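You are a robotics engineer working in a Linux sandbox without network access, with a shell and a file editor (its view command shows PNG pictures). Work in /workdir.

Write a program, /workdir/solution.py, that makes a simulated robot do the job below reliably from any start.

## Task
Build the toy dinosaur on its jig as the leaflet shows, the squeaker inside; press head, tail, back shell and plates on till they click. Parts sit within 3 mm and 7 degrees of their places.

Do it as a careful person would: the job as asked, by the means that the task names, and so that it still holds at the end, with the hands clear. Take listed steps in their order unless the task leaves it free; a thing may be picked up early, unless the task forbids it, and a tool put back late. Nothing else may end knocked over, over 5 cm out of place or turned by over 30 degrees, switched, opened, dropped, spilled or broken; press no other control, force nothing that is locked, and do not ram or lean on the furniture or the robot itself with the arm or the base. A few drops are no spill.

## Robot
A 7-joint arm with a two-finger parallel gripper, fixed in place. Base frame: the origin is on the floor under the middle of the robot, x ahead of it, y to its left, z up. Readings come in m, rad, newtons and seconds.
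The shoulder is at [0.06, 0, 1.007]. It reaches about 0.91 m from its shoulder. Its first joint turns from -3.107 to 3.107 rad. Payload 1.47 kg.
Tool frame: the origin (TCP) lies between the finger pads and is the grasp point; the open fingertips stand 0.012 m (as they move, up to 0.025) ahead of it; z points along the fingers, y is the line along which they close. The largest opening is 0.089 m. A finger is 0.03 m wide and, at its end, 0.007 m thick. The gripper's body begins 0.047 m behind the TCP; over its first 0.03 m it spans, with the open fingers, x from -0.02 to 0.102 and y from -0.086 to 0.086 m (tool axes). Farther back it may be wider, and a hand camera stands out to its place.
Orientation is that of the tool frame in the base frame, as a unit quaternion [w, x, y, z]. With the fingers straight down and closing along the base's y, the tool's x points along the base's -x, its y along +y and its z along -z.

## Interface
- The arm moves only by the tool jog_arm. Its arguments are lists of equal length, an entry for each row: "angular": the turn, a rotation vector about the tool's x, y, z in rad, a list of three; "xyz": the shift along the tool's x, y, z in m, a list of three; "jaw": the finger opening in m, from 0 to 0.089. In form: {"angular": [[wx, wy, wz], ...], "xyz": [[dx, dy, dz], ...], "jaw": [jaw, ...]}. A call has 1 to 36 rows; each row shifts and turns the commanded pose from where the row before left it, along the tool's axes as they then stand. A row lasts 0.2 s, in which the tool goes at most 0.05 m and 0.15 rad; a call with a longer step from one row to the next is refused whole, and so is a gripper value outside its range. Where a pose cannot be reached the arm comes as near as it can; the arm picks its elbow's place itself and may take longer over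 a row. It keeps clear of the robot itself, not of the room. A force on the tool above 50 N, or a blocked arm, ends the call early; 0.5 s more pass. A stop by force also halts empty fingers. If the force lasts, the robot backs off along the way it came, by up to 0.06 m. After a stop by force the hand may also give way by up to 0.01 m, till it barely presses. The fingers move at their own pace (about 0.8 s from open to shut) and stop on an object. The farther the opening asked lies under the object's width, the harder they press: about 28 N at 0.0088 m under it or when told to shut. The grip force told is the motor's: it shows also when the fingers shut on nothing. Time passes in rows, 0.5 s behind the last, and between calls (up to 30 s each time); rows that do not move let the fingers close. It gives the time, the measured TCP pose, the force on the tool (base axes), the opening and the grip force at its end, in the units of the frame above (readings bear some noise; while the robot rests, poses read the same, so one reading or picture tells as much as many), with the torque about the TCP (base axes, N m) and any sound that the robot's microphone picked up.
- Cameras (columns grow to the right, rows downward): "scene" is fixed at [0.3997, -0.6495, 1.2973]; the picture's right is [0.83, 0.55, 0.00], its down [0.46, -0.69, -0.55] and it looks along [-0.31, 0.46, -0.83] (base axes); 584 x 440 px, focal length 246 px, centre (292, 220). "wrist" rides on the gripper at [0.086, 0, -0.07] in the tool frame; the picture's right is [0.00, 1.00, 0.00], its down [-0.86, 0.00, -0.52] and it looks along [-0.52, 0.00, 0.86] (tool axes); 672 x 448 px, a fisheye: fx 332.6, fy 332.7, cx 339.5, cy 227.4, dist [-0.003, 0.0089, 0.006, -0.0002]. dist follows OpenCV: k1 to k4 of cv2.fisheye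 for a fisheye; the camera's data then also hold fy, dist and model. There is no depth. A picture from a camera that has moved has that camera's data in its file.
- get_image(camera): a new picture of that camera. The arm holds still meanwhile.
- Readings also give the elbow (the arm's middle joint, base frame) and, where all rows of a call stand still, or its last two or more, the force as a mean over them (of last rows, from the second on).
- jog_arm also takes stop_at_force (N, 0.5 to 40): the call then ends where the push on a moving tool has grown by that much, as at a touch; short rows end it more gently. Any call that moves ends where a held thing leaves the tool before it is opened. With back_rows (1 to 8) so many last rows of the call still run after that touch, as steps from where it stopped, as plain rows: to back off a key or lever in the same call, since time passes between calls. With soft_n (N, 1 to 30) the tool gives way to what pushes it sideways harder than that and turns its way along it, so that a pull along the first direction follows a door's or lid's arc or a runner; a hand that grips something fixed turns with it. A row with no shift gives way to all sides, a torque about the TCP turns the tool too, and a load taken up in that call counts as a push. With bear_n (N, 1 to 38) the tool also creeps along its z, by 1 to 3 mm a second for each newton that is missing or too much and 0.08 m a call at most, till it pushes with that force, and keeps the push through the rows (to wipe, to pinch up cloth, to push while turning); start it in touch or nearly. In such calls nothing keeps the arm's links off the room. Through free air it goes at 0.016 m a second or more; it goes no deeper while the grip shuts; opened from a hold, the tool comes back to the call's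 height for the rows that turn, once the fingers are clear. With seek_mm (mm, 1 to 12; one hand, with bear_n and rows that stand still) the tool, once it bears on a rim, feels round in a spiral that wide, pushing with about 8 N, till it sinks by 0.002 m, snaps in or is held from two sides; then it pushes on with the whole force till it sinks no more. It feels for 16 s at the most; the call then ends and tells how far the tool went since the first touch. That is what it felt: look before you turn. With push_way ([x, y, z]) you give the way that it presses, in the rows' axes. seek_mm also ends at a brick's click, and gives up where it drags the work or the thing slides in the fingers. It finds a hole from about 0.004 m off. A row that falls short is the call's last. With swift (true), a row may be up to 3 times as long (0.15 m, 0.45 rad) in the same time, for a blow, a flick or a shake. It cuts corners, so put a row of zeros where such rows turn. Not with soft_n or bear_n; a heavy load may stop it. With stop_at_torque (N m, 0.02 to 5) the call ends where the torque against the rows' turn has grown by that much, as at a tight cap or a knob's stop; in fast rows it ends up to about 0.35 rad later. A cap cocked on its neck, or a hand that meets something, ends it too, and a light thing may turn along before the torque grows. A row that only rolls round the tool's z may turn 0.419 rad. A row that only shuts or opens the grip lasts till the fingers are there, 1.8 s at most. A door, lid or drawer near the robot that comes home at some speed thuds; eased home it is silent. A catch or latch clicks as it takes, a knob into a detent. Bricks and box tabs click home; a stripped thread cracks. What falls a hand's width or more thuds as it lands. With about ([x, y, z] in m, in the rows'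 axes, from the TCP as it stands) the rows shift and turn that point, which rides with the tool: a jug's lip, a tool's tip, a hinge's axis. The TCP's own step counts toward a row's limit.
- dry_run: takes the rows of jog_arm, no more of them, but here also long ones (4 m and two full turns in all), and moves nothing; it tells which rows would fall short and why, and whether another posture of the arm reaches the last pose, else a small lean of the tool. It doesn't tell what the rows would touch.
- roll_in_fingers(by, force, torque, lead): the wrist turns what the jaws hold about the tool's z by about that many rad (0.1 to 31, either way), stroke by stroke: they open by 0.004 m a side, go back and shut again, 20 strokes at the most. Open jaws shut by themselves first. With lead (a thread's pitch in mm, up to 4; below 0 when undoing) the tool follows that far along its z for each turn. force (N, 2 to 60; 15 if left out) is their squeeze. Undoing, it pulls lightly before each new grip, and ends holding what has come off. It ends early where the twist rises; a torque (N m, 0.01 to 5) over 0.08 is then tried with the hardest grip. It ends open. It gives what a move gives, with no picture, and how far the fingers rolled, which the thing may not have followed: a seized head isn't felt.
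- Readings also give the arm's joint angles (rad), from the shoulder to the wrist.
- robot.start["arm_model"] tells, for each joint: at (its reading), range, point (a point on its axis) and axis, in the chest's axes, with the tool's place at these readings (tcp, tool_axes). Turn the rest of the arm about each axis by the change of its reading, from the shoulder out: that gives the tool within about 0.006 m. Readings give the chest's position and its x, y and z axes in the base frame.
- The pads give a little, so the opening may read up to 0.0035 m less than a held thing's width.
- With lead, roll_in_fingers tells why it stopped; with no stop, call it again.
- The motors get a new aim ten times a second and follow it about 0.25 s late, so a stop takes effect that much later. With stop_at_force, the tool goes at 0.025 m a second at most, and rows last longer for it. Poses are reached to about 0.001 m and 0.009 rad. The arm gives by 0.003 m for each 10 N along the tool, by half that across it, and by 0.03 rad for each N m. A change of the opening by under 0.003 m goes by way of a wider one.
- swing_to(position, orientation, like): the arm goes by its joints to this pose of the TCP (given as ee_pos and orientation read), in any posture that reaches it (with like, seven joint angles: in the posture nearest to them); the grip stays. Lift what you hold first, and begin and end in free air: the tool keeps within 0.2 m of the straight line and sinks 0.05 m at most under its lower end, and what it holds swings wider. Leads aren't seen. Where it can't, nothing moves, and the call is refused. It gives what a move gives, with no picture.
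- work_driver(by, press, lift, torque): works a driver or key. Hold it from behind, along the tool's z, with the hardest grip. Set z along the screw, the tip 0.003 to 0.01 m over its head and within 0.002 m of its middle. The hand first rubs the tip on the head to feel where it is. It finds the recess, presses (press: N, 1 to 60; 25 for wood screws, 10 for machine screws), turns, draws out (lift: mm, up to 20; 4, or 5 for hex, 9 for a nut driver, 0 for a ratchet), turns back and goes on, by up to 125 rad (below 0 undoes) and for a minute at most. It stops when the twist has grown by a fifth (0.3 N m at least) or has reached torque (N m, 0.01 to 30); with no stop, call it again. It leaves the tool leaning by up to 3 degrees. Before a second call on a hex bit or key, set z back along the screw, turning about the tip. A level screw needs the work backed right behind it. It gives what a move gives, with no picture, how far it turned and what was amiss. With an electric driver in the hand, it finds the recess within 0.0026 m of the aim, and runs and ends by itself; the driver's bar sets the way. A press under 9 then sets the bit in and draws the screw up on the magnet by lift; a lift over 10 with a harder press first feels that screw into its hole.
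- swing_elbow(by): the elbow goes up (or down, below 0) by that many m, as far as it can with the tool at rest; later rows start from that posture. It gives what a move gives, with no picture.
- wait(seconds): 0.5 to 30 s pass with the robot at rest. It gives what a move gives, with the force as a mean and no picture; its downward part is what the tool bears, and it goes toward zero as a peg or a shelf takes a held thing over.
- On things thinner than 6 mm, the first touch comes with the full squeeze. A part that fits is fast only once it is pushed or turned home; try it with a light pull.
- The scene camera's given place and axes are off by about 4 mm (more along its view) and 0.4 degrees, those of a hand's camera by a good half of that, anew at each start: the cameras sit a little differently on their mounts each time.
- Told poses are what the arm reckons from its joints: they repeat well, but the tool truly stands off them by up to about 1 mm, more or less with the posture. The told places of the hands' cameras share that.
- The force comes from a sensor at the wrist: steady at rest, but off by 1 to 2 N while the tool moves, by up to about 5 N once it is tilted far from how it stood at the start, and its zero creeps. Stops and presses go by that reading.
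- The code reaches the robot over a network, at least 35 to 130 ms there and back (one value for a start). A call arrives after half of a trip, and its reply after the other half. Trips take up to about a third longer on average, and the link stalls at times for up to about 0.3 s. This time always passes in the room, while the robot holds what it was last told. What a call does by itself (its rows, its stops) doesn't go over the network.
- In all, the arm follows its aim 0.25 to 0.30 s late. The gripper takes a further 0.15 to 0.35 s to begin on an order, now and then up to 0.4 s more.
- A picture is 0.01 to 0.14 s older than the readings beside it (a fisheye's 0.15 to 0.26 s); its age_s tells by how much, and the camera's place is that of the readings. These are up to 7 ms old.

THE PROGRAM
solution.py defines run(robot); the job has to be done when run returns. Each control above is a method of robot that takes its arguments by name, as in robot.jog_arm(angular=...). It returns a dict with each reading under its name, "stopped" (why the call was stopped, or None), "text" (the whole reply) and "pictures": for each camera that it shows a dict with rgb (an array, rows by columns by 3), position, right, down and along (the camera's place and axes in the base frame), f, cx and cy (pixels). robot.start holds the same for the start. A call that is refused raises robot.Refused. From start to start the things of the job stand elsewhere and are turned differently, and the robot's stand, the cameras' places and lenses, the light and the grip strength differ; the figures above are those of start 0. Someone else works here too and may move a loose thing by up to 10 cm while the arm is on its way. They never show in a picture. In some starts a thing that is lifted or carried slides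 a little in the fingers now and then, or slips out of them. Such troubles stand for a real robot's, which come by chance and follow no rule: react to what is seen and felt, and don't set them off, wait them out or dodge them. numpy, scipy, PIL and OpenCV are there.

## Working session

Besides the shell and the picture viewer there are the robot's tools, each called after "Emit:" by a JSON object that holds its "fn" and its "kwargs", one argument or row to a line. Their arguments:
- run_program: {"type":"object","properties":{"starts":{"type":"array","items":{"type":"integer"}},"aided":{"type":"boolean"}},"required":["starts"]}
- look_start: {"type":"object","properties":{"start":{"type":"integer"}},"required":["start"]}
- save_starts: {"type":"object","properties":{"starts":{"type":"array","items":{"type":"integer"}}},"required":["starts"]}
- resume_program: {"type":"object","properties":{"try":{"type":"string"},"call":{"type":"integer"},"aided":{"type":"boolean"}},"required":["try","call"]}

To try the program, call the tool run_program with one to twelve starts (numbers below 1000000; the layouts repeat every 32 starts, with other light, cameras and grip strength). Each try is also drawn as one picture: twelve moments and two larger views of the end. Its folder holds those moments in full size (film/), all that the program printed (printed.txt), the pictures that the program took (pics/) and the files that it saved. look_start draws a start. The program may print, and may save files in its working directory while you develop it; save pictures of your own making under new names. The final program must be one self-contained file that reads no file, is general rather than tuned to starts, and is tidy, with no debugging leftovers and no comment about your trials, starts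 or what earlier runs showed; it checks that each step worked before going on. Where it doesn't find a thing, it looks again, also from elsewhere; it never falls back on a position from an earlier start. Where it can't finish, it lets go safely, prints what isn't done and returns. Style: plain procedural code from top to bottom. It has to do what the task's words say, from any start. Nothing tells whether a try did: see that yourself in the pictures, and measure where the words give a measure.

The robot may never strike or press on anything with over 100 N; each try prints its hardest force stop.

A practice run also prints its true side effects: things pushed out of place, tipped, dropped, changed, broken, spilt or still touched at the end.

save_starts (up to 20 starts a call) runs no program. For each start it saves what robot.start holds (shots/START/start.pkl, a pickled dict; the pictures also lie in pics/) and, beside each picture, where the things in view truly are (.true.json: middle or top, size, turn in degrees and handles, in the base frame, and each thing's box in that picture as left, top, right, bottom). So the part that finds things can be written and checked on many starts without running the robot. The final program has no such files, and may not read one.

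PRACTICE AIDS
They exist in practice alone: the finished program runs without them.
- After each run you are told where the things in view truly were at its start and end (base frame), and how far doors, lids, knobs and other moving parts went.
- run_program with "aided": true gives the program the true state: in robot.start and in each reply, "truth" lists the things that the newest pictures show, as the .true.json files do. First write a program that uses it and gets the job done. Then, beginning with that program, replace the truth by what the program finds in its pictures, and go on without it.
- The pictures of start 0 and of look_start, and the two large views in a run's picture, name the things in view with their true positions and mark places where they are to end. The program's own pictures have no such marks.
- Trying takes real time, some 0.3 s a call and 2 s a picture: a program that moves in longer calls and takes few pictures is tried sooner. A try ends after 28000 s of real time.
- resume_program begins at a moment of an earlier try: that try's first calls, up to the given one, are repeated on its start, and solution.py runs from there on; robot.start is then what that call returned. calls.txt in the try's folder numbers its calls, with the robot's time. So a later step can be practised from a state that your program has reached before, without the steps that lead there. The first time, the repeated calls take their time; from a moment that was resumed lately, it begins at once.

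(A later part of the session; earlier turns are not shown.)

```bash
cd /workdir && cat src/c_vision.py src/g_survey.py
```

```text
# ---------------------------------------------------------------- pictures

def project(view, points):
    """Pixels of points given in the fisheye camera's own frame."""
    radial = np.hypot(points[..., 0], points[..., 1]) + 1e-12
    t = np.arctan2(radial, points[..., 2])
    k = view["dist"]
    bent = t * (1 + t ** 2 * (k[0] + t ** 2 * (k[1] + t ** 2 * (k[2] + t ** 2 * k[3]))))
    return points[..., :2] * (bent / radial)[..., None] * view["focal"] + view["centre"]


def camera_of(view):
    return view["told"] @ state["mount_fix"]


def pixels(view, points):
    return project(view, carry(inverse(camera_of(view)), points))


def sight_lines(view, uv):
    """Base-frame directions of the rays through these pixels."""
    xy = (np.asarray(uv, float) - view["centre"]) / view["focal"]
    bent = np.linalg.norm(xy, axis=-1, keepdims=True) + 1e-12
    k, t = view["dist"], bent
    for _ in range(6):
        t = bent / (1 + t ** 2 * (k[0] + t ** 2 * (k[1] + t ** 2 * (k[2] + t ** 2 * k[3]))))
    return np.concatenate([xy / bent * np.sin(t), np.cos(t)], -1) @ camera_of(view)[:3, :3].T


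def at_height(view, uv, z):
    rays, eye = sight_lines(view, uv), camera_of(view)[:3, 3]
    return eye + rays * ((z - eye[2]) / np.minimum(rays[..., 2:], -1e-3))


def sample(image, uv):
    flat = np.asarray(uv, np.float32).reshape(-1, 2)
    padded = np.zeros((-(-len(flat) // 256) * 256 + 256, 2), np.float32)
    padded[:len(flat)] = flat
    values = cv2.remap(image, padded.reshape(-1, 256, 2), None, cv2.INTER_LINEAR)
    return values.reshape((-1,) + image.shape[2:])[:len(flat)].reshape(uv.shape[:-1] + image.shape[2:])


def ramp(x, low, high):
    return np.clip((x - low) / (high - low), 0, 1).astype(np.float32)


def log_colours(rgb, blur):
    logs = np.log(cv2.GaussianBlur(rgb.astype(np.float32), (0, 0), blur) + 6)
    return logs[..., 0] - logs[..., 1], logs[..., 2] - logs[..., 1], logs[..., 1]


def mat_colour(rgb):
    """The commonest greenish colour of a picture: that of the table mat."""
    red, blue, level = log_colours(rgb, 2.0)
    green = (red + blue < -0.22) & (red < -0.03) & (blue < 0.03) & (level > 3.9)
    if green.mean() < 0.03:
        return None
    counts, a, b = np.histogram2d(red[green], blue[green], 50, [[-0.9, 0.1], [-0.9, 0.1]])
    i, j = np.unravel_index(cv2.GaussianBlur(counts, (0, 0), 1.0).argmax(), counts.shape)
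    near = green & (np.hypot(red - a[i] - 0.01, blue - b[j] - 0.01) < 0.06)
    return np.array([np.median(red[near]), np.median(blue[near]), np.median(level[near])])


def against_mat(rgb, mat):
    """Each pixel's log colour less that of the mat around it, which follows the light across the picture."""
    logs = np.dstack(log_colours(rgb, 0.8))
    small = cv2.resize(logs, None, fx=0.25, fy=0.25, interpolation=cv2.INTER_AREA)
    field = np.zeros_like(small) + np.float32(mat)
    for _ in range(4):
        weight = (ramp(-np.linalg.norm((small - field)[..., :2], axis=2), -0.09, -0.04) * ramp(small[..., 2], 3.3, 3.8))[..., None]
        near, far = ([cv2.GaussianBlur(image, (0, 0), blur) for image in (weight * small, weight[..., 0])] for blur in (8, 25))
        field = (near[0] + 0.1 * far[0] + 1e-3 * np.float32(mat)) / (near[1] + 0.1 * far[1] + 1e-3)[..., None]
    return (logs - cv2.resize(field, logs.shape[1::-1])).transpose(2, 0, 1)


def colour_maps(rgb, mat):
    """How much each pixel looks like each material."""
    red, blue, level = against_mat(rgb, mat)
    lit, neutral = ramp(level, -1.7, -1.2), ramp(red + 0.5 * blue, 0.11, 0.16) * ramp(-red, -0.5, -0.38)
    yellow = ramp(-blue, 0.12, 0.28) * ramp(red, 0.08, 0.18) * ramp(-red - 0.9 * blue, -0.35, -0.15)
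    orange = ramp(cv2.GaussianBlur(yellow * ramp(red + 0.05 * blue, 0.24, 0.29), (0, 0), 1.5), 0.15, 0.4)
    teal = ramp(blue - 0.2 * red, 0.04, 0.1) * ramp(-red - blue, -0.26, -0.19) * lit
    cream = neutral * ramp(-blue, -0.045, -0.01) * ramp(blue, -0.25, -0.15) * ramp(level, -0.7, -0.4)
    r, g, b = cv2.GaussianBlur(rgb.astype(np.float32), (0, 0), 0.8).transpose(2, 0, 1)
    glare = ramp(g, 225, 245) * ramp(mat[2], 5.15, 5.25)
    return {
        "red": ramp(red, 0.45, 0.75) * ramp(red + 0.9 * blue, 0.2, 0.4),
        "teal": np.maximum(teal, glare * ramp(b - r, 16, 28) * ramp(b - g, -12, -5)),
        "yellow": yellow,
        "black": np.maximum(ramp(-level, 0.35, 0.7) * ramp(-red, -0.45, -0.3) * (1 - teal), orange),
        "pale": neutral * ramp(level, -0.6, -0.3) * ramp(blue, -0.3, -0.15),
        "cream": np.maximum(cream, glare * ramp(r - b, 4, 10) * ramp(b, 175, 200) * ramp(r - g, -8, -3)),
        "mat": ramp(-np.hypot(red, blue), -0.1, -0.05) * lit,
    }


def open_pixels(view):
    """1 where the picture shows the room, 0 on the hand and outside the lens's circle."""
    height, width = view["rgb"].shape[:2]
    mask = np.zeros((height, width), np.uint8)
    cv2.circle(mask, tuple(int(c) for c in view["centre"]), int(1.03 * view["focal"][0]), 1, -1)
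    cv2.rectangle(mask, (0, 0), (width - 1, height - 1), 0, 3)
    for low, high in hand_boxes(view["gap"], 1 * MM if state["calibrated"] else 3.5 * MM)[:SEEN_BOXES]:
        steps = np.stack(np.meshgrid(*np.linspace(low, high, 4).T), -1).reshape(-1, 3)
        for side in (1, -1):
            uv = pixels(view, carry(view["tool"], steps * [1, side, 1]))
            cv2.fillConvexPoly(mask, cv2.convexHull(uv.astype(np.int32)), 0)
    return mask.astype(np.float32)


def told_camera(picture):
    axes = np.column_stack([picture["right"], picture["down"], picture["along"]])
    return pose(picture["position"], Rotation.from_matrix(axes).as_matrix())


def make_view(picture, tool, gap):
    rgb = picture["rgb"]
    view = {"told": told_camera(picture), "tool": tool, "gap": gap,
            "focal": np.array([picture["f"], picture["fy"]]), "dist": picture["dist"],
            "centre": np.array([picture["cx"], picture["cy"]]), "rgb": rgb}
    seen = mat_colour(rgb)
    if state["mat"] is None:
        state["mat"] = seen
    usual = USUAL_MAT if state["mat"] is None else state["mat"]
    view["maps"] = colour_maps(rgb, seen if seen is not None and np.linalg.norm(seen[:2] - usual[:2]) < 0.1 else usual)
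    smooth = cv2.GaussianBlur(rgb.astype(np.float32), (0, 0), 0.6)
    luma = smooth @ np.float32([0.3, 0.59, 0.11])
    view["tones"] = np.dstack([luma, 1.5 * (smooth[..., 0] - luma), 1.5 * (smooth[..., 2] - luma)])
    view["redness"], _, view["level"] = log_colours(rgb, 0.6)
    view["open"] = open_pixels(view)
    return view


# ---------------------------------------------------------------- fitting shapes to the edges in pictures

def hidden(points, eye, triangles, slack=0.8 * MM):
    """Which points have one of the triangles between them and the eye."""
    a, b, c = (triangles - eye).transpose(1, 0, 2)
    planes = np.stack([np.cross(b, c), np.cross(c, a), np.cross(a, b)])
    volume = np.einsum("ij,ij->i", a, planes[0])
    facing = volume < -1e-14
    planes = (planes[:, facing] / volume[facing, None]).astype(np.float32)
    rays = (points - eye).astype(np.float32)
    u, v, w = planes @ rays.T
    nearer = u + v + w > 1 + slack / np.linalg.norm(rays, axis=1)
    return ((np.minimum(np.minimum(u, v), w) > 1e-6) & nearer).any(0)


def behind_hand(view, points):
    into = inverse(view["tool"])
    eye = carry(into, camera_of(view)[:3, 3])
    rays = carry(into, points) - eye
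    rays[:, 1] = np.abs(rays[:, 1] + eye[1]) - np.sign(rays[:, 1] + eye[1]) * eye[1]
    eyes = np.tile(eye, (len(rays), 1))
    eyes[:, 1] *= np.sign(carry(into, points)[:, 1])
    boxes = hand_boxes(view["gap"], 0.7 * MM if state["calibrated"] else 3.5 * MM)[:SEEN_BOXES]
    crossings = (boxes[:, :, None] - eyes) / np.where(np.abs(rays) < 1e-9, 1e-9, rays)
    enter, leave = crossings.min(1).max(2), crossings.max(1).min(2)
    return ((enter < leave) & (enter < 1) & (leave > 0)).any(0)


def contour(shape, T, view, screens=(), spacing=2.5, most=450):
    """Points along the visible edges of a shape, with their pixels and outward normals in the picture."""
    eye = carry(inverse(T), camera_of(view)[:3, 3])
    ends = shape["points"][shape["edges"]]
    facing = np.einsum("ijk,ik->ij", shape["sides"], unit(eye - ends.mean(1)))
    outline = facing[:, 0] * facing[:, 1] < 0
    index = np.flatnonzero(outline | (shape["sharp"] & (facing.max(1) > 0.15)))
    uv = pixels(view, carry(T, ends[index]))
    run = np.concatenate([[0], np.cumsum(np.minimum(np.linalg.norm(uv[:, 1] - uv[:, 0], axis=1), 400))])
    marks = np.arange(spacing / 2, run[-1], max(spacing, run[-1] / most))
    slot = np.searchsorted(run, marks) - 1
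    edge, share = index[slot], (marks - run[slot]) / (run[slot + 1] - run[slot])
    points = ends[edge, 0] + share[:, None] * (ends[edge, 1] - ends[edge, 0])
    along = unit(ends[edge, 1] - ends[edge, 0])
    out = unit(np.cross(along, points - eye))
    out *= np.where(np.einsum("ij,ij->i", out, shape["sides"][edge].sum(1)) < 0, -1, 1)[:, None]
    placed = carry(T, points)
    uv = pixels(view, placed)
    normal = unit(pixels(view, carry(T, points + 1e-4 * along)) - uv)[:, ::-1] * [1, -1]
    aside = pixels(view, carry(T, points + 1e-4 * out)) - uv
    normal *= np.where(np.einsum("ij,ij->i", normal, aside) < 0, -1, 1)[:, None]
    size = np.array(view["rgb"].shape[1::-1])
    keep = np.all((uv > 6) & (uv < size - 7), 1) & (np.linalg.norm(uv - view["centre"], axis=1) < view["focal"][0])
    keep[keep] = ~behind_hand(view, placed[keep])
    keep[keep] = ~hidden(points[keep] + 0.1 * MM * out[keep], eye, shape["triangles"])
    for other, other_T in screens:
        into = inverse(other_T)
        from_eye, middle = carry(into @ T, eye), other["middle"]
        seen = carry(into, placed)
        near = keep & (np.linalg.norm(np.cross(unit(seen - from_eye), middle - from_eye), axis=1) < other["radius"])
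        if near.any():
            keep[near] = ~hidden(seen[near], from_eye, other["triangles"], 0.3 * MM)
    return {"points": placed[keep], "uv": uv[keep], "normal": normal[keep], "outline": outline[edge[keep]],
            "colour": shape["colour"], "length": keep.sum() * max(spacing, run[-1] / most)}


def edge_scores(view, line, reach):
    """How well each step along each contour point's normal looks like the shape's edge."""
    steps = np.arange(-reach - 3, reach + 3.01, 0.5)
    spots = line["uv"][:, None] + steps[:, None] * line["normal"][:, None]
    tangent = (line["normal"][:, ::-1] * [1, -1])[:, None]
    tones = sum(sample(view["tones"], spots + k * tangent) for k in (-1, 0, 1)) / 3
    slope = np.linalg.norm(tones[:, 2:] - tones[:, :-2], axis=2)[:, 5:-5]
    scaled = slope / (tones[:, 6:-6, 0] + 40)
    score = scaled ** 2 / (scaled ** 2 + 0.035 ** 2)
    if line["colour"] in ("teal", "red"):
        match = sample(view["maps"][line["colour"]], spots)
        inner, outer = (match[:, :-12] + match[:, 2:-10]) / 2, (match[:, 12:] + match[:, 10:-2]) / 2
        score = score * np.where(line["outline"][:, None], (0.3 + 0.7 * inner) * (1 - 0.5 * outer), 0.8)
    return steps[6:-6], slope, score


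def match_edges(view, line, width):
    """For each contour point, how far along its normal the likeliest edge lies, and a weight."""
    steps, slope, score = edge_scores(view, line, np.ceil(2.2 * width + 1))
    peak = (slope[:, 1:-1] >= slope[:, :-2]) & (slope[:, 1:-1] > slope[:, 2:])
    liking = peak * score[:, 1:-1] * np.exp(-0.5 * (steps[1:-1] / width) ** 2)
    best, rows = liking.argmax(1) + 1, np.arange(len(slope))
    a, b, c = slope[rows, best - 1], slope[rows, best], slope[rows, best + 1]
    offset = steps[best] + 0.25 * np.clip((c - a) / np.maximum(2 * b - a - c, 1e-6), -1, 1)
    return offset, score[rows, best] * (liking.max(1) > 0)


def pixel_rates(view, line, pivot):
    """How the contour points move along their normals for shifts along, and turns about, the pivot frame's axes."""
    by_place = np.column_stack([np.einsum("ij,ij->i", pixels(view, line["points"] + 1e-5 * axis) - line["uv"], line["normal"])
                                for axis in np.eye(3)]) / 1e-5
    by_turn = np.cross(line["points"] - pivot[:3, 3], by_place)
    return np.hstack([by_place @ pivot[:3, :3], by_turn @ pivot[:3, :3]])


def nudge(pivot, x):
    """The base-frame motion that shifts by x[:3] and turns by x[3:] in the pivot frame."""
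    return pivot @ pose(x[:3], turn(x[3:6])) @ inverse(pivot)


def fit(members, views, spread, axes=np.eye(3), widths=(4, 2.5, 1.5, 1, 1), screens=(), start=None, calibrate=False):
    """Moves a rigid group of (shape, pose) onto the edges in the views.

    spread is the doubt in the given pose: three shifts and three turns along the axes. Each view may be off by a
    little on its own; with calibrate the camera's mount is corrected too. Returns the motion and the share of the
    contour that lies on an edge.
    """
    pivot = pose(carry(members[0][1], members[0][0]["middle"]), axes)
    doubt = np.concatenate([spread, MOUNT_DOUBT if calibrate else np.full(6, 1e-9), np.full(3 * len(views), VIEW_DOUBT)])
    x, mount, quality = np.zeros(len(doubt)), state["mount_fix"], 0.0
    if start is not None:
        begun = inverse(pivot) @ start @ pivot
        x[:6] = np.concatenate([begun[:3, 3], turn_vector(begun)])
    for width in widths:
        rates, offsets, weights, shares = [], [], [], []
        for k, view in enumerate(views):
            motion = shifted(nudge(pivot, x), x[12 + 3 * k:15 + 3 * k])
            placed = [(shape, motion @ T) for shape, T in members]
            lines = [contour(shape, T, view, placed[:i] + placed[i + 1:] + list(screens)) for i, (shape, T) in enumerate(placed)]
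            count = sum(len(line["uv"]) for line in lines)
            for line in (line for line in lines if len(line["uv"])):
                offset, weight = match_edges(view, line, width)
                rate = np.zeros((len(offset), len(x)))
                rate[:, :6] = pixel_rates(view, line, pose(carry(motion, pivot[:3, 3]), axes))
                rate[:, 12 + 3 * k:15 + 3 * k] = rate[:, :3] @ axes.T
                if calibrate:
                    rate[:, 6:12] = -pixel_rates(view, line, camera_of(view))
                rates.append(rate)
                offsets.append(offset)
                weights.append(weight)
                shares.append(np.full(len(offset), min(1, 40 / count)))
        if sum(map(len, offsets)) < 12:
            return np.eye(4), 0.0
        rate, offset, weight, share = (np.concatenate(v) for v in (rates, offsets, weights, shares))
        step, scaled = np.zeros(len(x)), rate * doubt
        for _ in range(5):
            miss = offset - rate @ step
            trust = weight * share / (1 + (miss / (0.45 * width)) ** 2) / (0.15 + 0.1 * width) ** 2
            step = doubt * np.linalg.solve(scaled.T @ (scaled * trust[:, None]) + np.eye(len(x)),
                                           scaled.T @ (trust * offset) - x / doubt)
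        x += step
        quality = np.mean(ramp(weight, 0.1, 0.35) * np.exp(-0.5 * ((offset - rate @ step) / 0.7) ** 2))
        if calibrate:
            state["mount_fix"] = mount @ pose(x[6:9], turn(x[9:12]))
    return nudge(pivot, x), quality




# ---------------------------------------------------------------- finding the table and the big things on it

def seen_from_above(views, images, grid):
    """Each view's image laid onto a grid of points, and where the view shows those points."""
    places = [pixels(view, grid) for view in views]
    shown = np.array([sample(view["open"], uv) > 0.99 for view, uv in zip(views, places)], np.float32)
    return np.array([sample(image, uv) for image, uv in zip(images, places)]) * shown, shown


def colour_from_above(views, colour, grid):
    layers, shown = seen_from_above(views, [view["maps"][colour] for view in views], grid)
    return layers.sum(0) / np.maximum(shown.sum(0), 1)


def find_table(views):
    """Fits a rectangle to the mat; its x points away from the robot."""
    grid = map_points(z=state["table_height"])
    mat = (colour_from_above(views, "mat", grid) > 0.5).astype(np.uint8)
    count, labels = cv2.connectedComponents(cv2.morphologyEx(mat, cv2.MORPH_OPEN, np.ones((7, 7))))
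    if count < 2:
        return False
    sizes = np.bincount(labels.ravel())[1:]
    points = grid[np.isin(labels, 1 + np.flatnonzero(sizes > 0.15 * sizes.max()))]
    (x, y), size, angle = cv2.minAreaRect(points[:, :2].astype(np.float32))
    yaw = np.radians(angle) + (np.pi / 2 if size[0] > size[1] else 0)
    yaw += np.pi if np.cos(yaw - bearing((x, y))) < 0 else 0
    state.update(table=flat_pose(x, y, state["table_height"], yaw), table_size=np.sort(size) / 2)
    walled = beyond_table(grid.reshape(-1, 3)).reshape(grid.shape[:2]) > -0.005
    state["walls"] = np.where(walled, 3.0, state["table_height"]).astype(np.float32)
    return True


def on_table(points, border=0.02):
    return np.all(np.abs(carry(inverse(state["table"]), points)[..., :2]) < state["table_size"] - border, -1)


def turned_grid(reach, cell, yaw):
    """The coordinates (mm) of a square of cells, in axes that are turned by yaw."""
    return (map_points(cell, 2 * int(reach / cell) + 1) @ turn(UP * yaw) / MM).transpose(2, 0, 1)[:2]


def correlate(layer, kernel):
    return cv2.filter2D(layer, -1, kernel.astype(np.float32), borderType=cv2.BORDER_CONSTANT)


def match_footprint(kind, views):
    """Where on the table a big thing's footprint fits best."""
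    grid = map_points(CELL, 290, state["table"][:2, 3], state["table_height"] + (0 if kind == "leaflet" else 0.01))
    bare = floor_under(grid.reshape(-1, 3)).reshape(grid.shape[:2]) == state["table_height"]
    layers = {colour: colour_from_above(views, colour, grid) * (on_table(grid) & bare) for colour, _, _ in FOOTPRINTS[kind]}
    best = (0, None)
    for yaw in np.radians(np.arange(0, 360 if kind == "leaflet" else 180, 3)):
        x, y = turned_grid(1.2 * MM * max(outer[0] for _, outer, _ in FOOTPRINTS[kind]) + 0.01, CELL, yaw)
        score = 1
        for colour, *oblongs in FOOTPRINTS[kind]:
            outer, inner = (ramp(np.minimum(a - np.abs(x), b - np.abs(y - middle)), -2.5, 2.5) * (a > 0) for a, b, middle in oblongs)
            score = score * correlate(layers[colour], outer * (1 - inner) / np.sum(outer * (1 - inner)))
        if score.max() > best[0]:
            place = grid.reshape(-1, 3)[score.argmax()]
            best = (score.max(), flat_pose(place[0], place[1], state["table_height"], yaw))
    return best


def fit_flat(kind, T, views, doubt=0.006):
    """Fits a thing that stands flat on the table. Returns its pose and the fit's quality."""
    shape = state["shapes"][kind]
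    motion, quality = fit([(shape, T)], views, [doubt, doubt, 1e-4, 1e-4, 1e-4, 8 * doubt])
    return motion @ T, quality


def reversed_ends(kind, T):
    """The pose in which a part looks nearly the same but has its mark at the other end."""
    if kind in ROUND:
        return T @ pose(2 * state["shapes"][kind]["middle"], turn([np.pi, 0, 0]))
    return T @ flat_pose(0, 0, 0, np.pi)


def mark_seen(kind, T, views):
    """Above 0 where the views show the mark at its place, below 0 where they show that place plain."""
    place, radius, image = MARKS[kind]
    disc = np.array([(x, y, 0) for x in range(-4, 5) for y in range(-4, 5) if x * x + y * y <= 17])
    spots, votes = carry(T, (place + disc * radius / 4) * MM), [0.0]
    for view in views:
        eye, uv = camera_of(view)[:3, 3], pixels(view, spots)
        facing = unit(eye - spots.mean(0)) @ T[:3, 2]
        free = (sample(view["open"], uv) > 0.99) & ~hidden(spots + 2 * MM * T[:3, 2], eye, carry(T, state["shapes"][kind]["triangles"]))
        if facing > 0.25 and free.mean() > 0.7:
            low, high = np.percentile(sample(view[image], uv)[free], (8, 92))
            votes.append(min(2 * facing, 1) * np.clip((high - low) / MARK_CONTRAST - 1, -1, 1))
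    return sum(votes)


def right_way_round(kind, T, views):
    """The pose with the mark at the end where it shows, and how sure that is."""
    vote = mark_seen(kind, T, views) - mark_seen(kind, reversed_ends(kind, T), views)
    return (T if vote >= 0 else reversed_ends(kind, T)), abs(vote)


def find_big_things(views):
    """Finds the leaflet, the tray, the parts board and the jig."""
    state["things"] = things(but=things(*FOOTPRINTS))
    for kind in FOOTPRINTS:
        score, T = match_footprint(kind, views)
        if score > 0.45:
            fits = [fit_flat(kind, T @ flat_pose(0, 0, 0, yaw), views) for yaw in ((0, np.pi) if kind == "board" else (0,))]
            T, quality = max(fits, key=lambda found: found[1])
            state["things"].append(new_thing(kind, right_way_round(kind, T, views)[0] if kind == "jig" else T, quality))


def overlook(azimuth, tilt):
    """The tool's pose and posture for a view over the table from high up, near the robot."""
    out = np.array([np.cos(azimuth), np.sin(azimuth), 0])
    place = state["shoulder"] + 0.42 * out + UP * (0.36 - SHOULDER_HEIGHT)
    T = pose(place, turn(tilt * np.cross(out, UP)) @ downward(azimuth))
    return T, min(postures(T), key=lambda posture: abs(posture["joints"][4]))["joints"]


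def overview():
    """Pictures of the whole table, taken from above everything on it."""
    slide(shifted(state["tool"], UP * max(0.0, state["table_height"] + 0.36 - state["tool"][2, 3])))
    swing(*overlook(0.6 * bearing(state["tool"][:3, 3]), 0.75))
    views = [take_view()]
    find_table(views)
    middle = bearing(state["table"][:3, 3])
    way = 1 if bearing(state["tool"][:3, 3]) < middle else -1
    for offset, tilt in ((-0.85, 0.65), (-0.3, 0.85), (0.3, 0.5), (0.85, 0.7)):
        swing(*overlook(middle + way * offset, tilt))
        views.append(take_view())
    find_table(views)
    return views


def calibrate(views):
    """Corrects the camera's mount, and the jig's pose with it, from views of the jig from several sides."""
    jig = things("jig")[0]
    for widths in ((9, 6, 4, 3, 2), (2, 1.5, 1, 1)):
        motion, jig["quality"] = fit(members([jig]), views, [0.006, 0.006, 0.001, 1e-4, 1e-4, 0.03], widths=widths, calibrate=True)
        jig["T"] = motion @ jig["T"]
    state["calibrated"] = jig["quality"] > 0.55
    return state["calibrated"]
```

```bash
cd /workdir && cat src/h_parts.py src/i_plan.py
```

```text
# ---------------------------------------------------------------- finding the loose parts

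def draw(mask, outlines, value):
    for outline in outlines:
        cv2.fillConvexPoly(mask, cv2.convexHull(np.round(16 * outline).astype(np.int32)), value, cv2.LINE_8, 4)
    return mask


def without(view, group, colour):
    """The view with those pixels left out in which these things hide the table or show this colour."""
    outlines = []
    for thing in group:
        if thing["kind"] == "leaflet":
            outlines.append(carry(thing["T"], thing["shape"]["skin"]))
        elif thing["shape"]["colour"] == colour:
            outlines += [carry(thing["T"], slab) for slab in thing["shape"]["slabs"]]
        elif colour == "red" and thing["kind"] in ("jig", "belly"):
            outlines.append(carry(thing["T"], oval(7, 7, MARKS[thing["kind"]][0][2], MARKS[thing["kind"]][0][0]) * MM))
    covered = draw(np.zeros(view["open"].shape, np.uint8), [pixels(view, outline) for outline in outlines], 1)
    return dict(view, open=view["open"] * (1 - cv2.dilate(covered, np.ones((5, 5)))))


def patch_round(views, colour, spot, reach, cell):
    """One colour of each view, laid onto a level square round a spot."""
    grid = map_points(cell, 2 * int(reach / cell), spot[:2], spot[2])
    layers, shown = seen_from_above(views, [view["maps"][colour] for view in views], grid)
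    return {"corner": grid[0, 0], "cell": cell, "layers": layers, "counted": 0.2 + 0.8 * shown,
            "eyes": [camera_of(view)[:3, 3] for view in views]}


def overlap(shape, T, patch, search):
    """How well a shape's silhouettes match a patch (0 to 1) after the best level shift, and the shifted pose."""
    corner, cell = patch["corner"], patch["cell"]
    steps, rim, both, either = int(search / cell), int(0.005 / cell), 0, 1e-6
    slabs = [carry(T, slab) for slab in shape["slabs"]]
    for eye, layer, counted in zip(patch["eyes"], patch["layers"], patch["counted"]):
        outlines = [((eye + (slab - eye) * (corner[2] - eye[2]) / (slab[:, 2:] - eye[2]) - corner) / cell)[:, 1::-1] for slab in slabs]
        low, high = np.vstack(outlines).min(0).astype(int) - rim, np.vstack(outlines).max(0).astype(int) + rim + 2
        if low.min() < steps or high.max() + steps > len(layer):
            continue
        inside = draw(np.zeros((high - low)[::-1], np.float32), [outline - low for outline in outlines], 1)
        inside = (inside + cv2.erode(inside, cv2.getStructuringElement(cv2.MORPH_CROSS, (3, 3)))) / 2
        around = cv2.dilate(inside, np.ones((2 * rim + 1,) * 2)) - inside
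        window = np.s_[low[1] - steps:high[1] + steps, low[0] - steps:high[0] + steps]
        both = both + cv2.matchTemplate(layer[window], inside, cv2.TM_CCORR)
        either = either + cv2.matchTemplate(counted[window], inside, cv2.TM_CCORR) + cv2.matchTemplate(layer[window], around, cv2.TM_CCORR)
    scores = np.zeros((2 * steps + 1,) * 2) + both / either
    best = np.unravel_index(scores.argmax(), scores.shape)
    return scores[best], shifted(T, np.append(np.subtract(best, steps) * cell, 0))


def resting(shape, R, spot, floor):
    """The pose of a part that is turned by R, has its middle over a spot and touches a floor."""
    return pose(np.append((spot - R @ shape["middle"])[:2], floor - np.min(shape["skin"] @ R[2])), R)


def ways_to_lie(kind, odd):
    """The rotations in which a part commonly rests or, with odd, those in which it rests after a fall."""
    if kind in ROUND:
        ways = [(46, 0, 360, 30)] if odd else [(0, 0, 1, 1), (17, 0, 360, 45), (90, 0, 180, 15)]
    elif kind in PLATES:
        ways = ([(0, 111, 360, 15), (45, 0, 360, 20), (125, 0, 360, 20)] if odd else
                [(0, 0, 180, 15), (90, 0, 360, 15), (0, 76.5, 360, 15)])
    else:
        yaws = 360 if kind in ("head", "tail") else 180
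        ways = [(180, 0, yaws, 10), (90, 0, 360, 10), (-90, 0, yaws, 10)] if odd else [(0, 0, yaws, 10)]
    return [[turn(UP * np.radians(yaw)) @ turn(np.radians([roll, pitch, 0])) for yaw in range(0, yaws, step)]
            for roll, pitch, yaws, step in ways]


def floors_near(spot):
    """The heights on which a part near this spot may stand; a plate also stands in the slots of the board's rail."""
    around = floor_under(spot + np.array([(x, y, 0) for x in (-0.015, 0, 0.015) for y in (-0.015, 0, 0.015)]))
    slots = [thing["T"][2, 3] + 8 * MM for thing in things("board") if around.max() > thing["T"][2, 3] + 17 * MM]
    return np.unique(np.round(np.append(around, slots), 3))


def guesses(kinds, views, spot, cell):
    """The part that best explains the colour at a spot, for each kind and way of lying, the likeliest first."""
    found = []
    for odd in (False, True):
        for kind in kinds:
            shape = state["shapes"][kind]
            search = 0.7 * shape["radius"]
            patch = patch_round(views, shape["colour"], spot, 2 * shape["radius"] + search + 0.02, max(cell, shape["radius"] / 40))
            for rotations in ways_to_lie(kind, odd):
                for floor in floors_near(spot):
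                    score, T = max((overlap(shape, resting(shape, R, spot, floor), patch, search) for R in rotations), key=lambda match: match[0])
                    found.append(new_thing(kind, T, score + SIZE_BONUS.get(kind, 0) * ramp(score, 0.2, 0.5) - 0.05 * odd))
        found.sort(key=lambda thing: -thing["quality"])
        if found[0]["quality"] > 0.68:
            break
    return found


def fit_part(guess, views, screens):
    """Fits a guessed part to the edges, as resting flat unless a leaning pose fits clearly better."""
    kind, shape, T = guess["kind"], guess["shape"], guess["T"]
    widths, swing = (5, 3, 2, 1.5, 1, 1), 0.005 / shape["radius"]
    motion, flat = fit([(shape, T)], views, [0.003, 0.003, 0.0006, 1e-4, 1e-4, swing], widths=widths, screens=screens)
    free_motion, free = fit([(shape, T)], views, [0.003, 0.003, 0.004, swing, swing, swing], widths=widths, screens=screens)
    if free > flat + 0.05 or 0.1 < lean(T) < 1.5:
        motion, flat = free_motion, free
    patch = patch_round(views, shape["colour"], carry(motion @ T, shape["middle"]), 2 * shape["radius"] + 0.02, max(0.0006, shape["radius"] / 60))
    return new_thing(kind, motion @ T, (flat + overlap(shape, motion @ T, patch, 0)[0]) / 2)


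def recognise(kinds, views, spot, closely):
    """The part at a spot. Seen closely, it is fitted to its edges and told from its look-alikes."""
    found = guesses(kinds, views, spot, 0.0008 if closely else 0.0012)
    likeness = {thing["kind"]: thing["quality"] for thing in found[::-1]}
    if not closely or found[0]["quality"] < 0.35:
        return dict(found[0], likeness=likeness)
    screens = members(things("board", "tray") + toy())
    fitted = sorted((fit_part(guess, views, screens) for guess in found[:6] if guess["quality"] > found[0]["quality"] - 0.15),
                    key=lambda thing: -thing["quality"])
    best = fitted[0]
    best["sure"] = best["quality"] > 0.6 and all(other["quality"] < best["quality"] - 0.04 for other in fitted if other["kind"] != best["kind"])
    if best["kind"] in MARKS:
        T, vote = right_way_round(best["kind"], best["T"], views)
        best = dict(best if T is best["T"] else fit_part(dict(best, T=T), views, screens), sure=best["sure"] and vote > 0.4)
    return dict(best, likeness=likeness, views=views)


def in_sight(point, view):
    """Whether a view shows a point, with neither the hand, the leaflet nor the toy in the way."""
    eye = camera_of(view)[:3, 3]
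    return (sample(view["open"], pixels(view, point[None]))[0] > 0.99
            and not any(hidden(point[None], eye, carry(thing["T"], thing["shape"]["triangles"]))[0] for thing in things("leaflet") + toy()))


def find_parts(views, middle, reach, closely):
    """Brings what is known of the loose parts round a point up to date with these views. Returns the parts seen."""
    grid = map_points(0.003, 2 * int(reach / 0.003), middle[:2])
    spots, seen = grid.reshape(-1, 3), []
    spots[:, 2] = floor_under(spots) + 0.012
    region = on_table(grid, 0.01) & (np.linalg.norm(grid[..., :2] - middle[:2], axis=2) < reach)
    for colour, kinds in sorted(PARTS_BY_COLOUR.items()):
        old = loose(*kinds)
        left, new = [without(view, things(but=old), colour) for view in views], []
        layers, shown = seen_from_above(left, [view["maps"][colour] for view in left], grid)
        heat = cv2.GaussianBlur(layers.sum(0) / np.maximum(shown.sum(0), min(len(views), 2)), (0, 0), 4 if colour == "cream" else 1) * region
        for _ in range(16 if any(place["part"] is None and place["kind"] in kinds for place in state["places"]) else 0):
            spot = spots[heat.argmax()]
            if heat.max() < (0.2 if colour in ("red", "black") else 0.3):
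                break
            showing = [view for view in left if sample(view["open"], pixels(view, spot[None]))[0] > 0.99] or left
            part = recognise(kinds, sorted(showing, key=lambda view: np.linalg.norm(camera_of(view)[:3, 3] - spot))[:4], spot, closely)
            heat[np.linalg.norm(grid - spot, axis=2) < (0.05 if colour == "cream" else 0.014)] = 0
            if part["quality"] > (0.45 if closely else 0.3):
                new.append(part)
                left = [without(view, [part], colour) for view in left]
                heat[cKDTree(carry(part["T"], part["shape"]["skin"])[:, :2]).query(grid[..., :2], distance_upper_bound=0.012)[0] < 1] = 0
        for thing in old:
            place = middle_of(thing)
            same = [part for part in new if np.linalg.norm(place - middle_of(part)) < 0.5 * thing["shape"]["radius"] + 0.005]
            if same or np.linalg.norm((place - middle)[:2]) < reach - 0.01 and sum(in_sight(place, view) for view in views) > 1:
                state["things"] = things(but=[thing])
            for part in same:
                part.update({key: thing[key] for key in ("looks", "laid", "failures")})
        state["things"] += new
        seen += new
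    return seen


def inspect(point, colour, reach=0.07):
    """Looks at a place from close by, from more sides while the part of this colour that is nearest to it is in doubt."""
    set_jaw(WIDE_OPEN)
    views, part = [], None
    for count in range(4):
        ends = None if part is None or part["kind"] not in ROUND or lean(part["T"]) < 1 else np.arctan2(*part["T"][1::-1, 2]) + np.pi * count
        view = look_at(point, views if ends is None else (), distance=0.13 + reach, azimuth=ends)
        views += [view] if view else []
        if count and views:
            seen = [thing for thing in find_parts(views, point, reach, True) if thing["shape"]["colour"] == colour]
            part = min(seen, key=lambda thing: np.linalg.norm(middle_of(thing) - point), default=None)
            if part is None and count > 1 or part and part["sure"] and len(views) > 1:
                break
            point = point if part is None else middle_of(part)
    if part:
        part["looks"] += 1
    state["last_seen"] = part
    return part


# ---------------------------------------------------------------- choosing a grip that suits both ends of a move

def clears_own_part(shape, grip):
    """Whether a held part touches the hand with the pads alone."""
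    distances = box_distances(carry(grip["in_hand"], shape["skin"][::2]), hand_boxes(grip["width"] + 3 * MM))
    return distances[0].min() > 0 and distances[1:].min() > 2 * MM


def grips_for(kind):
    """All ways to hold a part, the best first. Each gives the part's pose in the tool's frame."""
    found = []
    for cost, spin, roll, x, z, width, depths in GRIPS[kind]:
        for flip in (0,) if kind in ROUND + TWO_WAY and not roll else (0, 180):
            for tilt in range(-90, 91, 15):
                axes = Rotation.from_euler("XZY", [roll, spin + flip, tilt], degrees=True).as_matrix() @ downward(0)
                for rank, depth in enumerate(depths):
                    for side in (0, 3, -3, 5.5, -5.5, 8, -8, 10, -10, 12, -12):
                        pinch = np.array([side * MM, 0, tip_reach(width * MM) - depth * MM])
                        found.append({"in_hand": pose(pinch - axes.T @ [x * MM, 0, z * MM], axes.T), "width": width * MM, "pinch": pinch,
                                      "style": cost, "cost": cost + 0.7 * (tilt / 45) ** 2 + 0.5 * rank + 1.5 * (side / 12) ** 2})
    return sorted(found, key=lambda grip: grip["cost"])


def alike_poses(kind, T):
    """The poses in which a part is the same as in this one."""
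    if kind in ROUND and lean(T) > 0.05:
        T = pose(T[:3, 3], np.column_stack([np.cross(unit(np.cross(UP, T[:3, 2])), T[:3, 2]), unit(np.cross(UP, T[:3, 2])), T[:3, 2]]))
    count = 24 if kind in ROUND else 2 if kind in TWO_WAY else 1
    return [T @ flat_pose(0, 0, 0, 2 * np.pi * k / count) for k in range(count)]


def site(point, but=()):
    """What the hand and the arm have to keep clear of when they work at a point."""
    return {"cloud": surroundings(point, but), "sky": skyline(but), "low_sky": skyline(but, least=0.015)}


def stance(T, width, margins, least, where, load, dearest):
    """The best way for the arm to come straight down to a tool pose, with the widest opening that has room there."""
    slant = np.arccos(-T[2, 2].clip(-1, 1))
    options = sorted(postures(T), key=posture_cost) if slant < 1.6 and dearest > 0 and floor_room(T, width) > least else []
    if not options or 0.8 * slant ** 2 + posture_cost(options[0]) > dearest:
        return None
    shut, rooms = clearance(T, width, where["cloud"]), []
    for margin, cost in margins if shut > least else ():
        room = min(clearance(shifted(T, lift * UP), width + 2 * margin, where["cloud"]) for lift in (0, 0.012, 0.035))
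        if room > least:
            rooms.append((cost + 3 * ramp(-min(room, shut), -least - 0.004, -least) ** 2, margin))
        if room > least + 0.004:
            break
    for posture in options if rooms else ():
        cost, margin = min(rooms)
        arm = arm_cloud(T, posture["elbow"], posture["wrist"])
        lift = 0.003 - headroom(where["sky"], np.vstack([hand_cloud(width + 2 * margin), load]), T, posture["elbow"], posture["wrist"])
        if lift < 0.18 and np.all(arm[:, 2] > where["low_sky"][map_cells(arm)]):
            above = nearest_posture(shifted(T, lift * UP), posture["joints"])
            if above and np.abs(above["joints"] - posture["joints"]).max() < 0.5 + 3 * lift:
                cost += 0.8 * slant ** 2 + max(posture_cost(posture), posture_cost(above)) + 5 * max(0, lift - 0.08)
                return {"tool": T, "above": shifted(T, lift * UP), "joints": above["joints"], "opening": width + 2 * margin, "cost": cost}
    return None


def best_stance(tools, joints, dearest, *details):
    best = None
    for T in sorted(tools, key=lambda T: abs(wrap(heading(T) - bearing(T[:3, 3])))):
        found = stance(T, *details, dearest)
        if found and found["cost"] + 0.05 * np.abs(found["joints"] - joints).max() < dearest:
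            best = dict(found, cost=found["cost"] + 0.05 * np.abs(found["joints"] - joints).max())
            dearest = best["cost"] - 0.15
            if dearest < 0.05:
                break
    return best


def plan_pick(part, grip, where, dearest):
    """The best stance for picking a part up. A standing plate also turns into line between pads that come askew."""
    margins, best = ((7 * MM, 0), (4.5 * MM, 0.5), (3 * MM, 1.5)), None
    askew = [(0, [(0, 0, 0)])]
    if part["kind"] in PLATES and grip["style"] == 0 and lean(part["T"]) < 0.2 and floor_under(part["T"][None, :3, 3])[0] < part["T"][2, 3] + 5 * MM:
        askew += [(2.5, [(0, 0, 0.25), (0, 0, -0.25)]), (5, [(roll, 0, yaw) for roll in (0.2, -0.2) for yaw in (0.25, -0.25)])]
    pinch = pose(carry(inverse(grip["in_hand"]), grip["pinch"]))
    for cost, turns in askew:
        tools = [T @ pinch @ pose(R=turn(by)) @ inverse(grip["in_hand"] @ pinch) for T in alike_poses(part["kind"], part["T"]) for by in turns]
        found = best_stance(tools, state["joints"], dearest - cost, grip["width"], margins[:1] if cost else margins, 0.8 * MM, where, np.zeros((0, 3)))
        if found:
            dearest = found["cost"] + cost
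            best = dict(found, cost=dearest)
    return best


def plan_place(part, grip, goals, where, joints, dearest):
    """The best stance for setting a part that is held so at one of the goals."""
    load, best = carry(grip["in_hand"], part["shape"]["skin"][::4]), None
    in_socket = goals[0][2, 3] > state["table_height"] + 5 * MM and lean(goals[0]) < 0.2
    for high, cost in LET_GO[part["kind"]] if in_socket and part["kind"] in LET_GO else ((0, 0),):
        tools = [shifted(T, UP * high * MM) @ inverse(grip["in_hand"]) for goal in goals for T in alike_poses(part["kind"], goal)]
        found = best_stance(tools, joints, dearest - cost, grip["width"], ((4 * MM, 0), (2 * MM, 0.3)), -0.3 * MM, where, load)
        if found:
            dearest = found["cost"] + cost
            best = dict(found, cost=dearest, goal=shifted(found["tool"] @ grip["in_hand"], -UP * high * MM))
    return best


def plan_move(part, goals, dearest, picks, styles=np.inf):
    """The cheapest grip with which the part can be both picked up and set at one of the goals; None if there is none.

    picks keeps the stances for picking the part up from one call to the next.
    """
    source, target, best = site(middle_of(part), [part]), site(goals[0][:3, 3], [part]), None
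    for number, grip in enumerate(grips_for(part["kind"])):
        left = dearest - grip["cost"]
        if left < 0.3:
            break
        if grip["style"] <= styles:
            if number not in picks:
                picks[number] = clears_own_part(part["shape"], grip) and plan_pick(part, grip, source, 12)
            pick = picks[number]
            place = pick and plan_place(part, grip, goals, target, pick["joints"], left - pick["cost"])
            if place:
                dearest = grip["cost"] + pick["cost"] + place["cost"]
                best = {"grip": grip, "pick": pick, "place": place, "cost": dearest}
    return best


def free_spot(part):
    """A place on the table in easy reach, with room round it, to set a part down."""
    free = (skyline([part], least=0.015) < state["table_height"] + 0.016).astype(np.uint8)
    grid = map_points(z=state["table_height"])
    room = cv2.distanceTransform(free * on_table(grid).astype(np.uint8), cv2.DIST_L2, 5) * CELL - part["shape"]["radius"]
    out = np.linalg.norm((grid - state["shoulder"])[..., :2], axis=2)
    liking = np.minimum(room, 0.09) - 0.3 * np.abs(out - 0.45) - 0.03 * np.linalg.norm(grid - middle_of(part), axis=2)
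    return grid.reshape(-1, 3)[liking.argmax()]


def stopovers(part):
    """Places where a part can be put down and gripped anew: what is then left to pay, the poses, and what bears it."""
    kind, shape, spot = part["kind"], part["shape"], free_spot(part)
    yaws = [0] if kind in ROUND else bearing(spot) + np.radians(np.arange(0, 180 if kind in TWO_WAY else 360, 30))
    found = [(7 if kind in PLATES else 3, [resting(shape, turn(UP * yaw), spot, spot[2]) for yaw in yaws], [])]
    for board in things("board") if kind in PLATES else ():
        for slot in (board["T"] @ pose(np.array([x, RAIL_Y, 8]) * MM) for fits, x, _ in RAIL_SLOTS if fits == kind):
            taken = any(np.linalg.norm((middle_of(other) - slot[:3, 3])[:2]) < 0.015 for other in things(*PLATES))
            if not taken and np.linalg.norm((slot[:3, 3] - state["shoulder"])[:2]) < 0.71:
                found.insert(0, (4, [slot], [board]))
    if kind in ROUND + PLATES and not part["laid"]:
        lying = [turn(UP * (bearing(spot) - np.pi / 2 + aside)) @ turn([np.pi / 2, 0, 0]) for aside in (0, -0.6, 0.6)]
        found.append((7 if kind in ROUND else 12, [resting(shape, R, spot, spot[2]) for R in lying], []))
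    return found


def plan_step(part, goals):
    """The next move for a part: straight to a goal or, where that is too hard, to a stopover."""
    picks = {}
    best = plan_move(part, goals, 16, picks, styles=3)
    for left, poses, bearers in stopovers(part) if not best or best["cost"] > 4 else ():
        move = plan_move(part, poses, (best["cost"] if best else 30) - left, picks)
        if move:
            best = dict(move, cost=move["cost"] + left, bearers=bearers)
    return best


def plan_press(part):
    """A stance for pressing on a part's top with the shut fingertips."""
    top, where = part["T"] @ pose(UP * SOCKETS[part["kind"]][2] * MM), site(middle_of(part), [part])
    for tilt in (0, 0.3):
        for side in (0, 5, -5, 9, -9):
            tip = np.array([side * MM, 3 * MM * (part["kind"] in PLATES), tip_reach(0) - abs(tilt) * (15 - side) * MM])
            turns = [turn(UP * (heading(top) + yaw)) @ turn([0, -tilt, 0]) @ downward(0) for yaw in np.radians(np.arange(0, 360, 30))]
            found = best_stance([pose(top[:3, 3] - R @ tip, R) for R in turns], state["joints"], 2.5, 0, ((0, 0),), 0, where, np.zeros((0, 3)))
            if found:
                return found
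    return None
```

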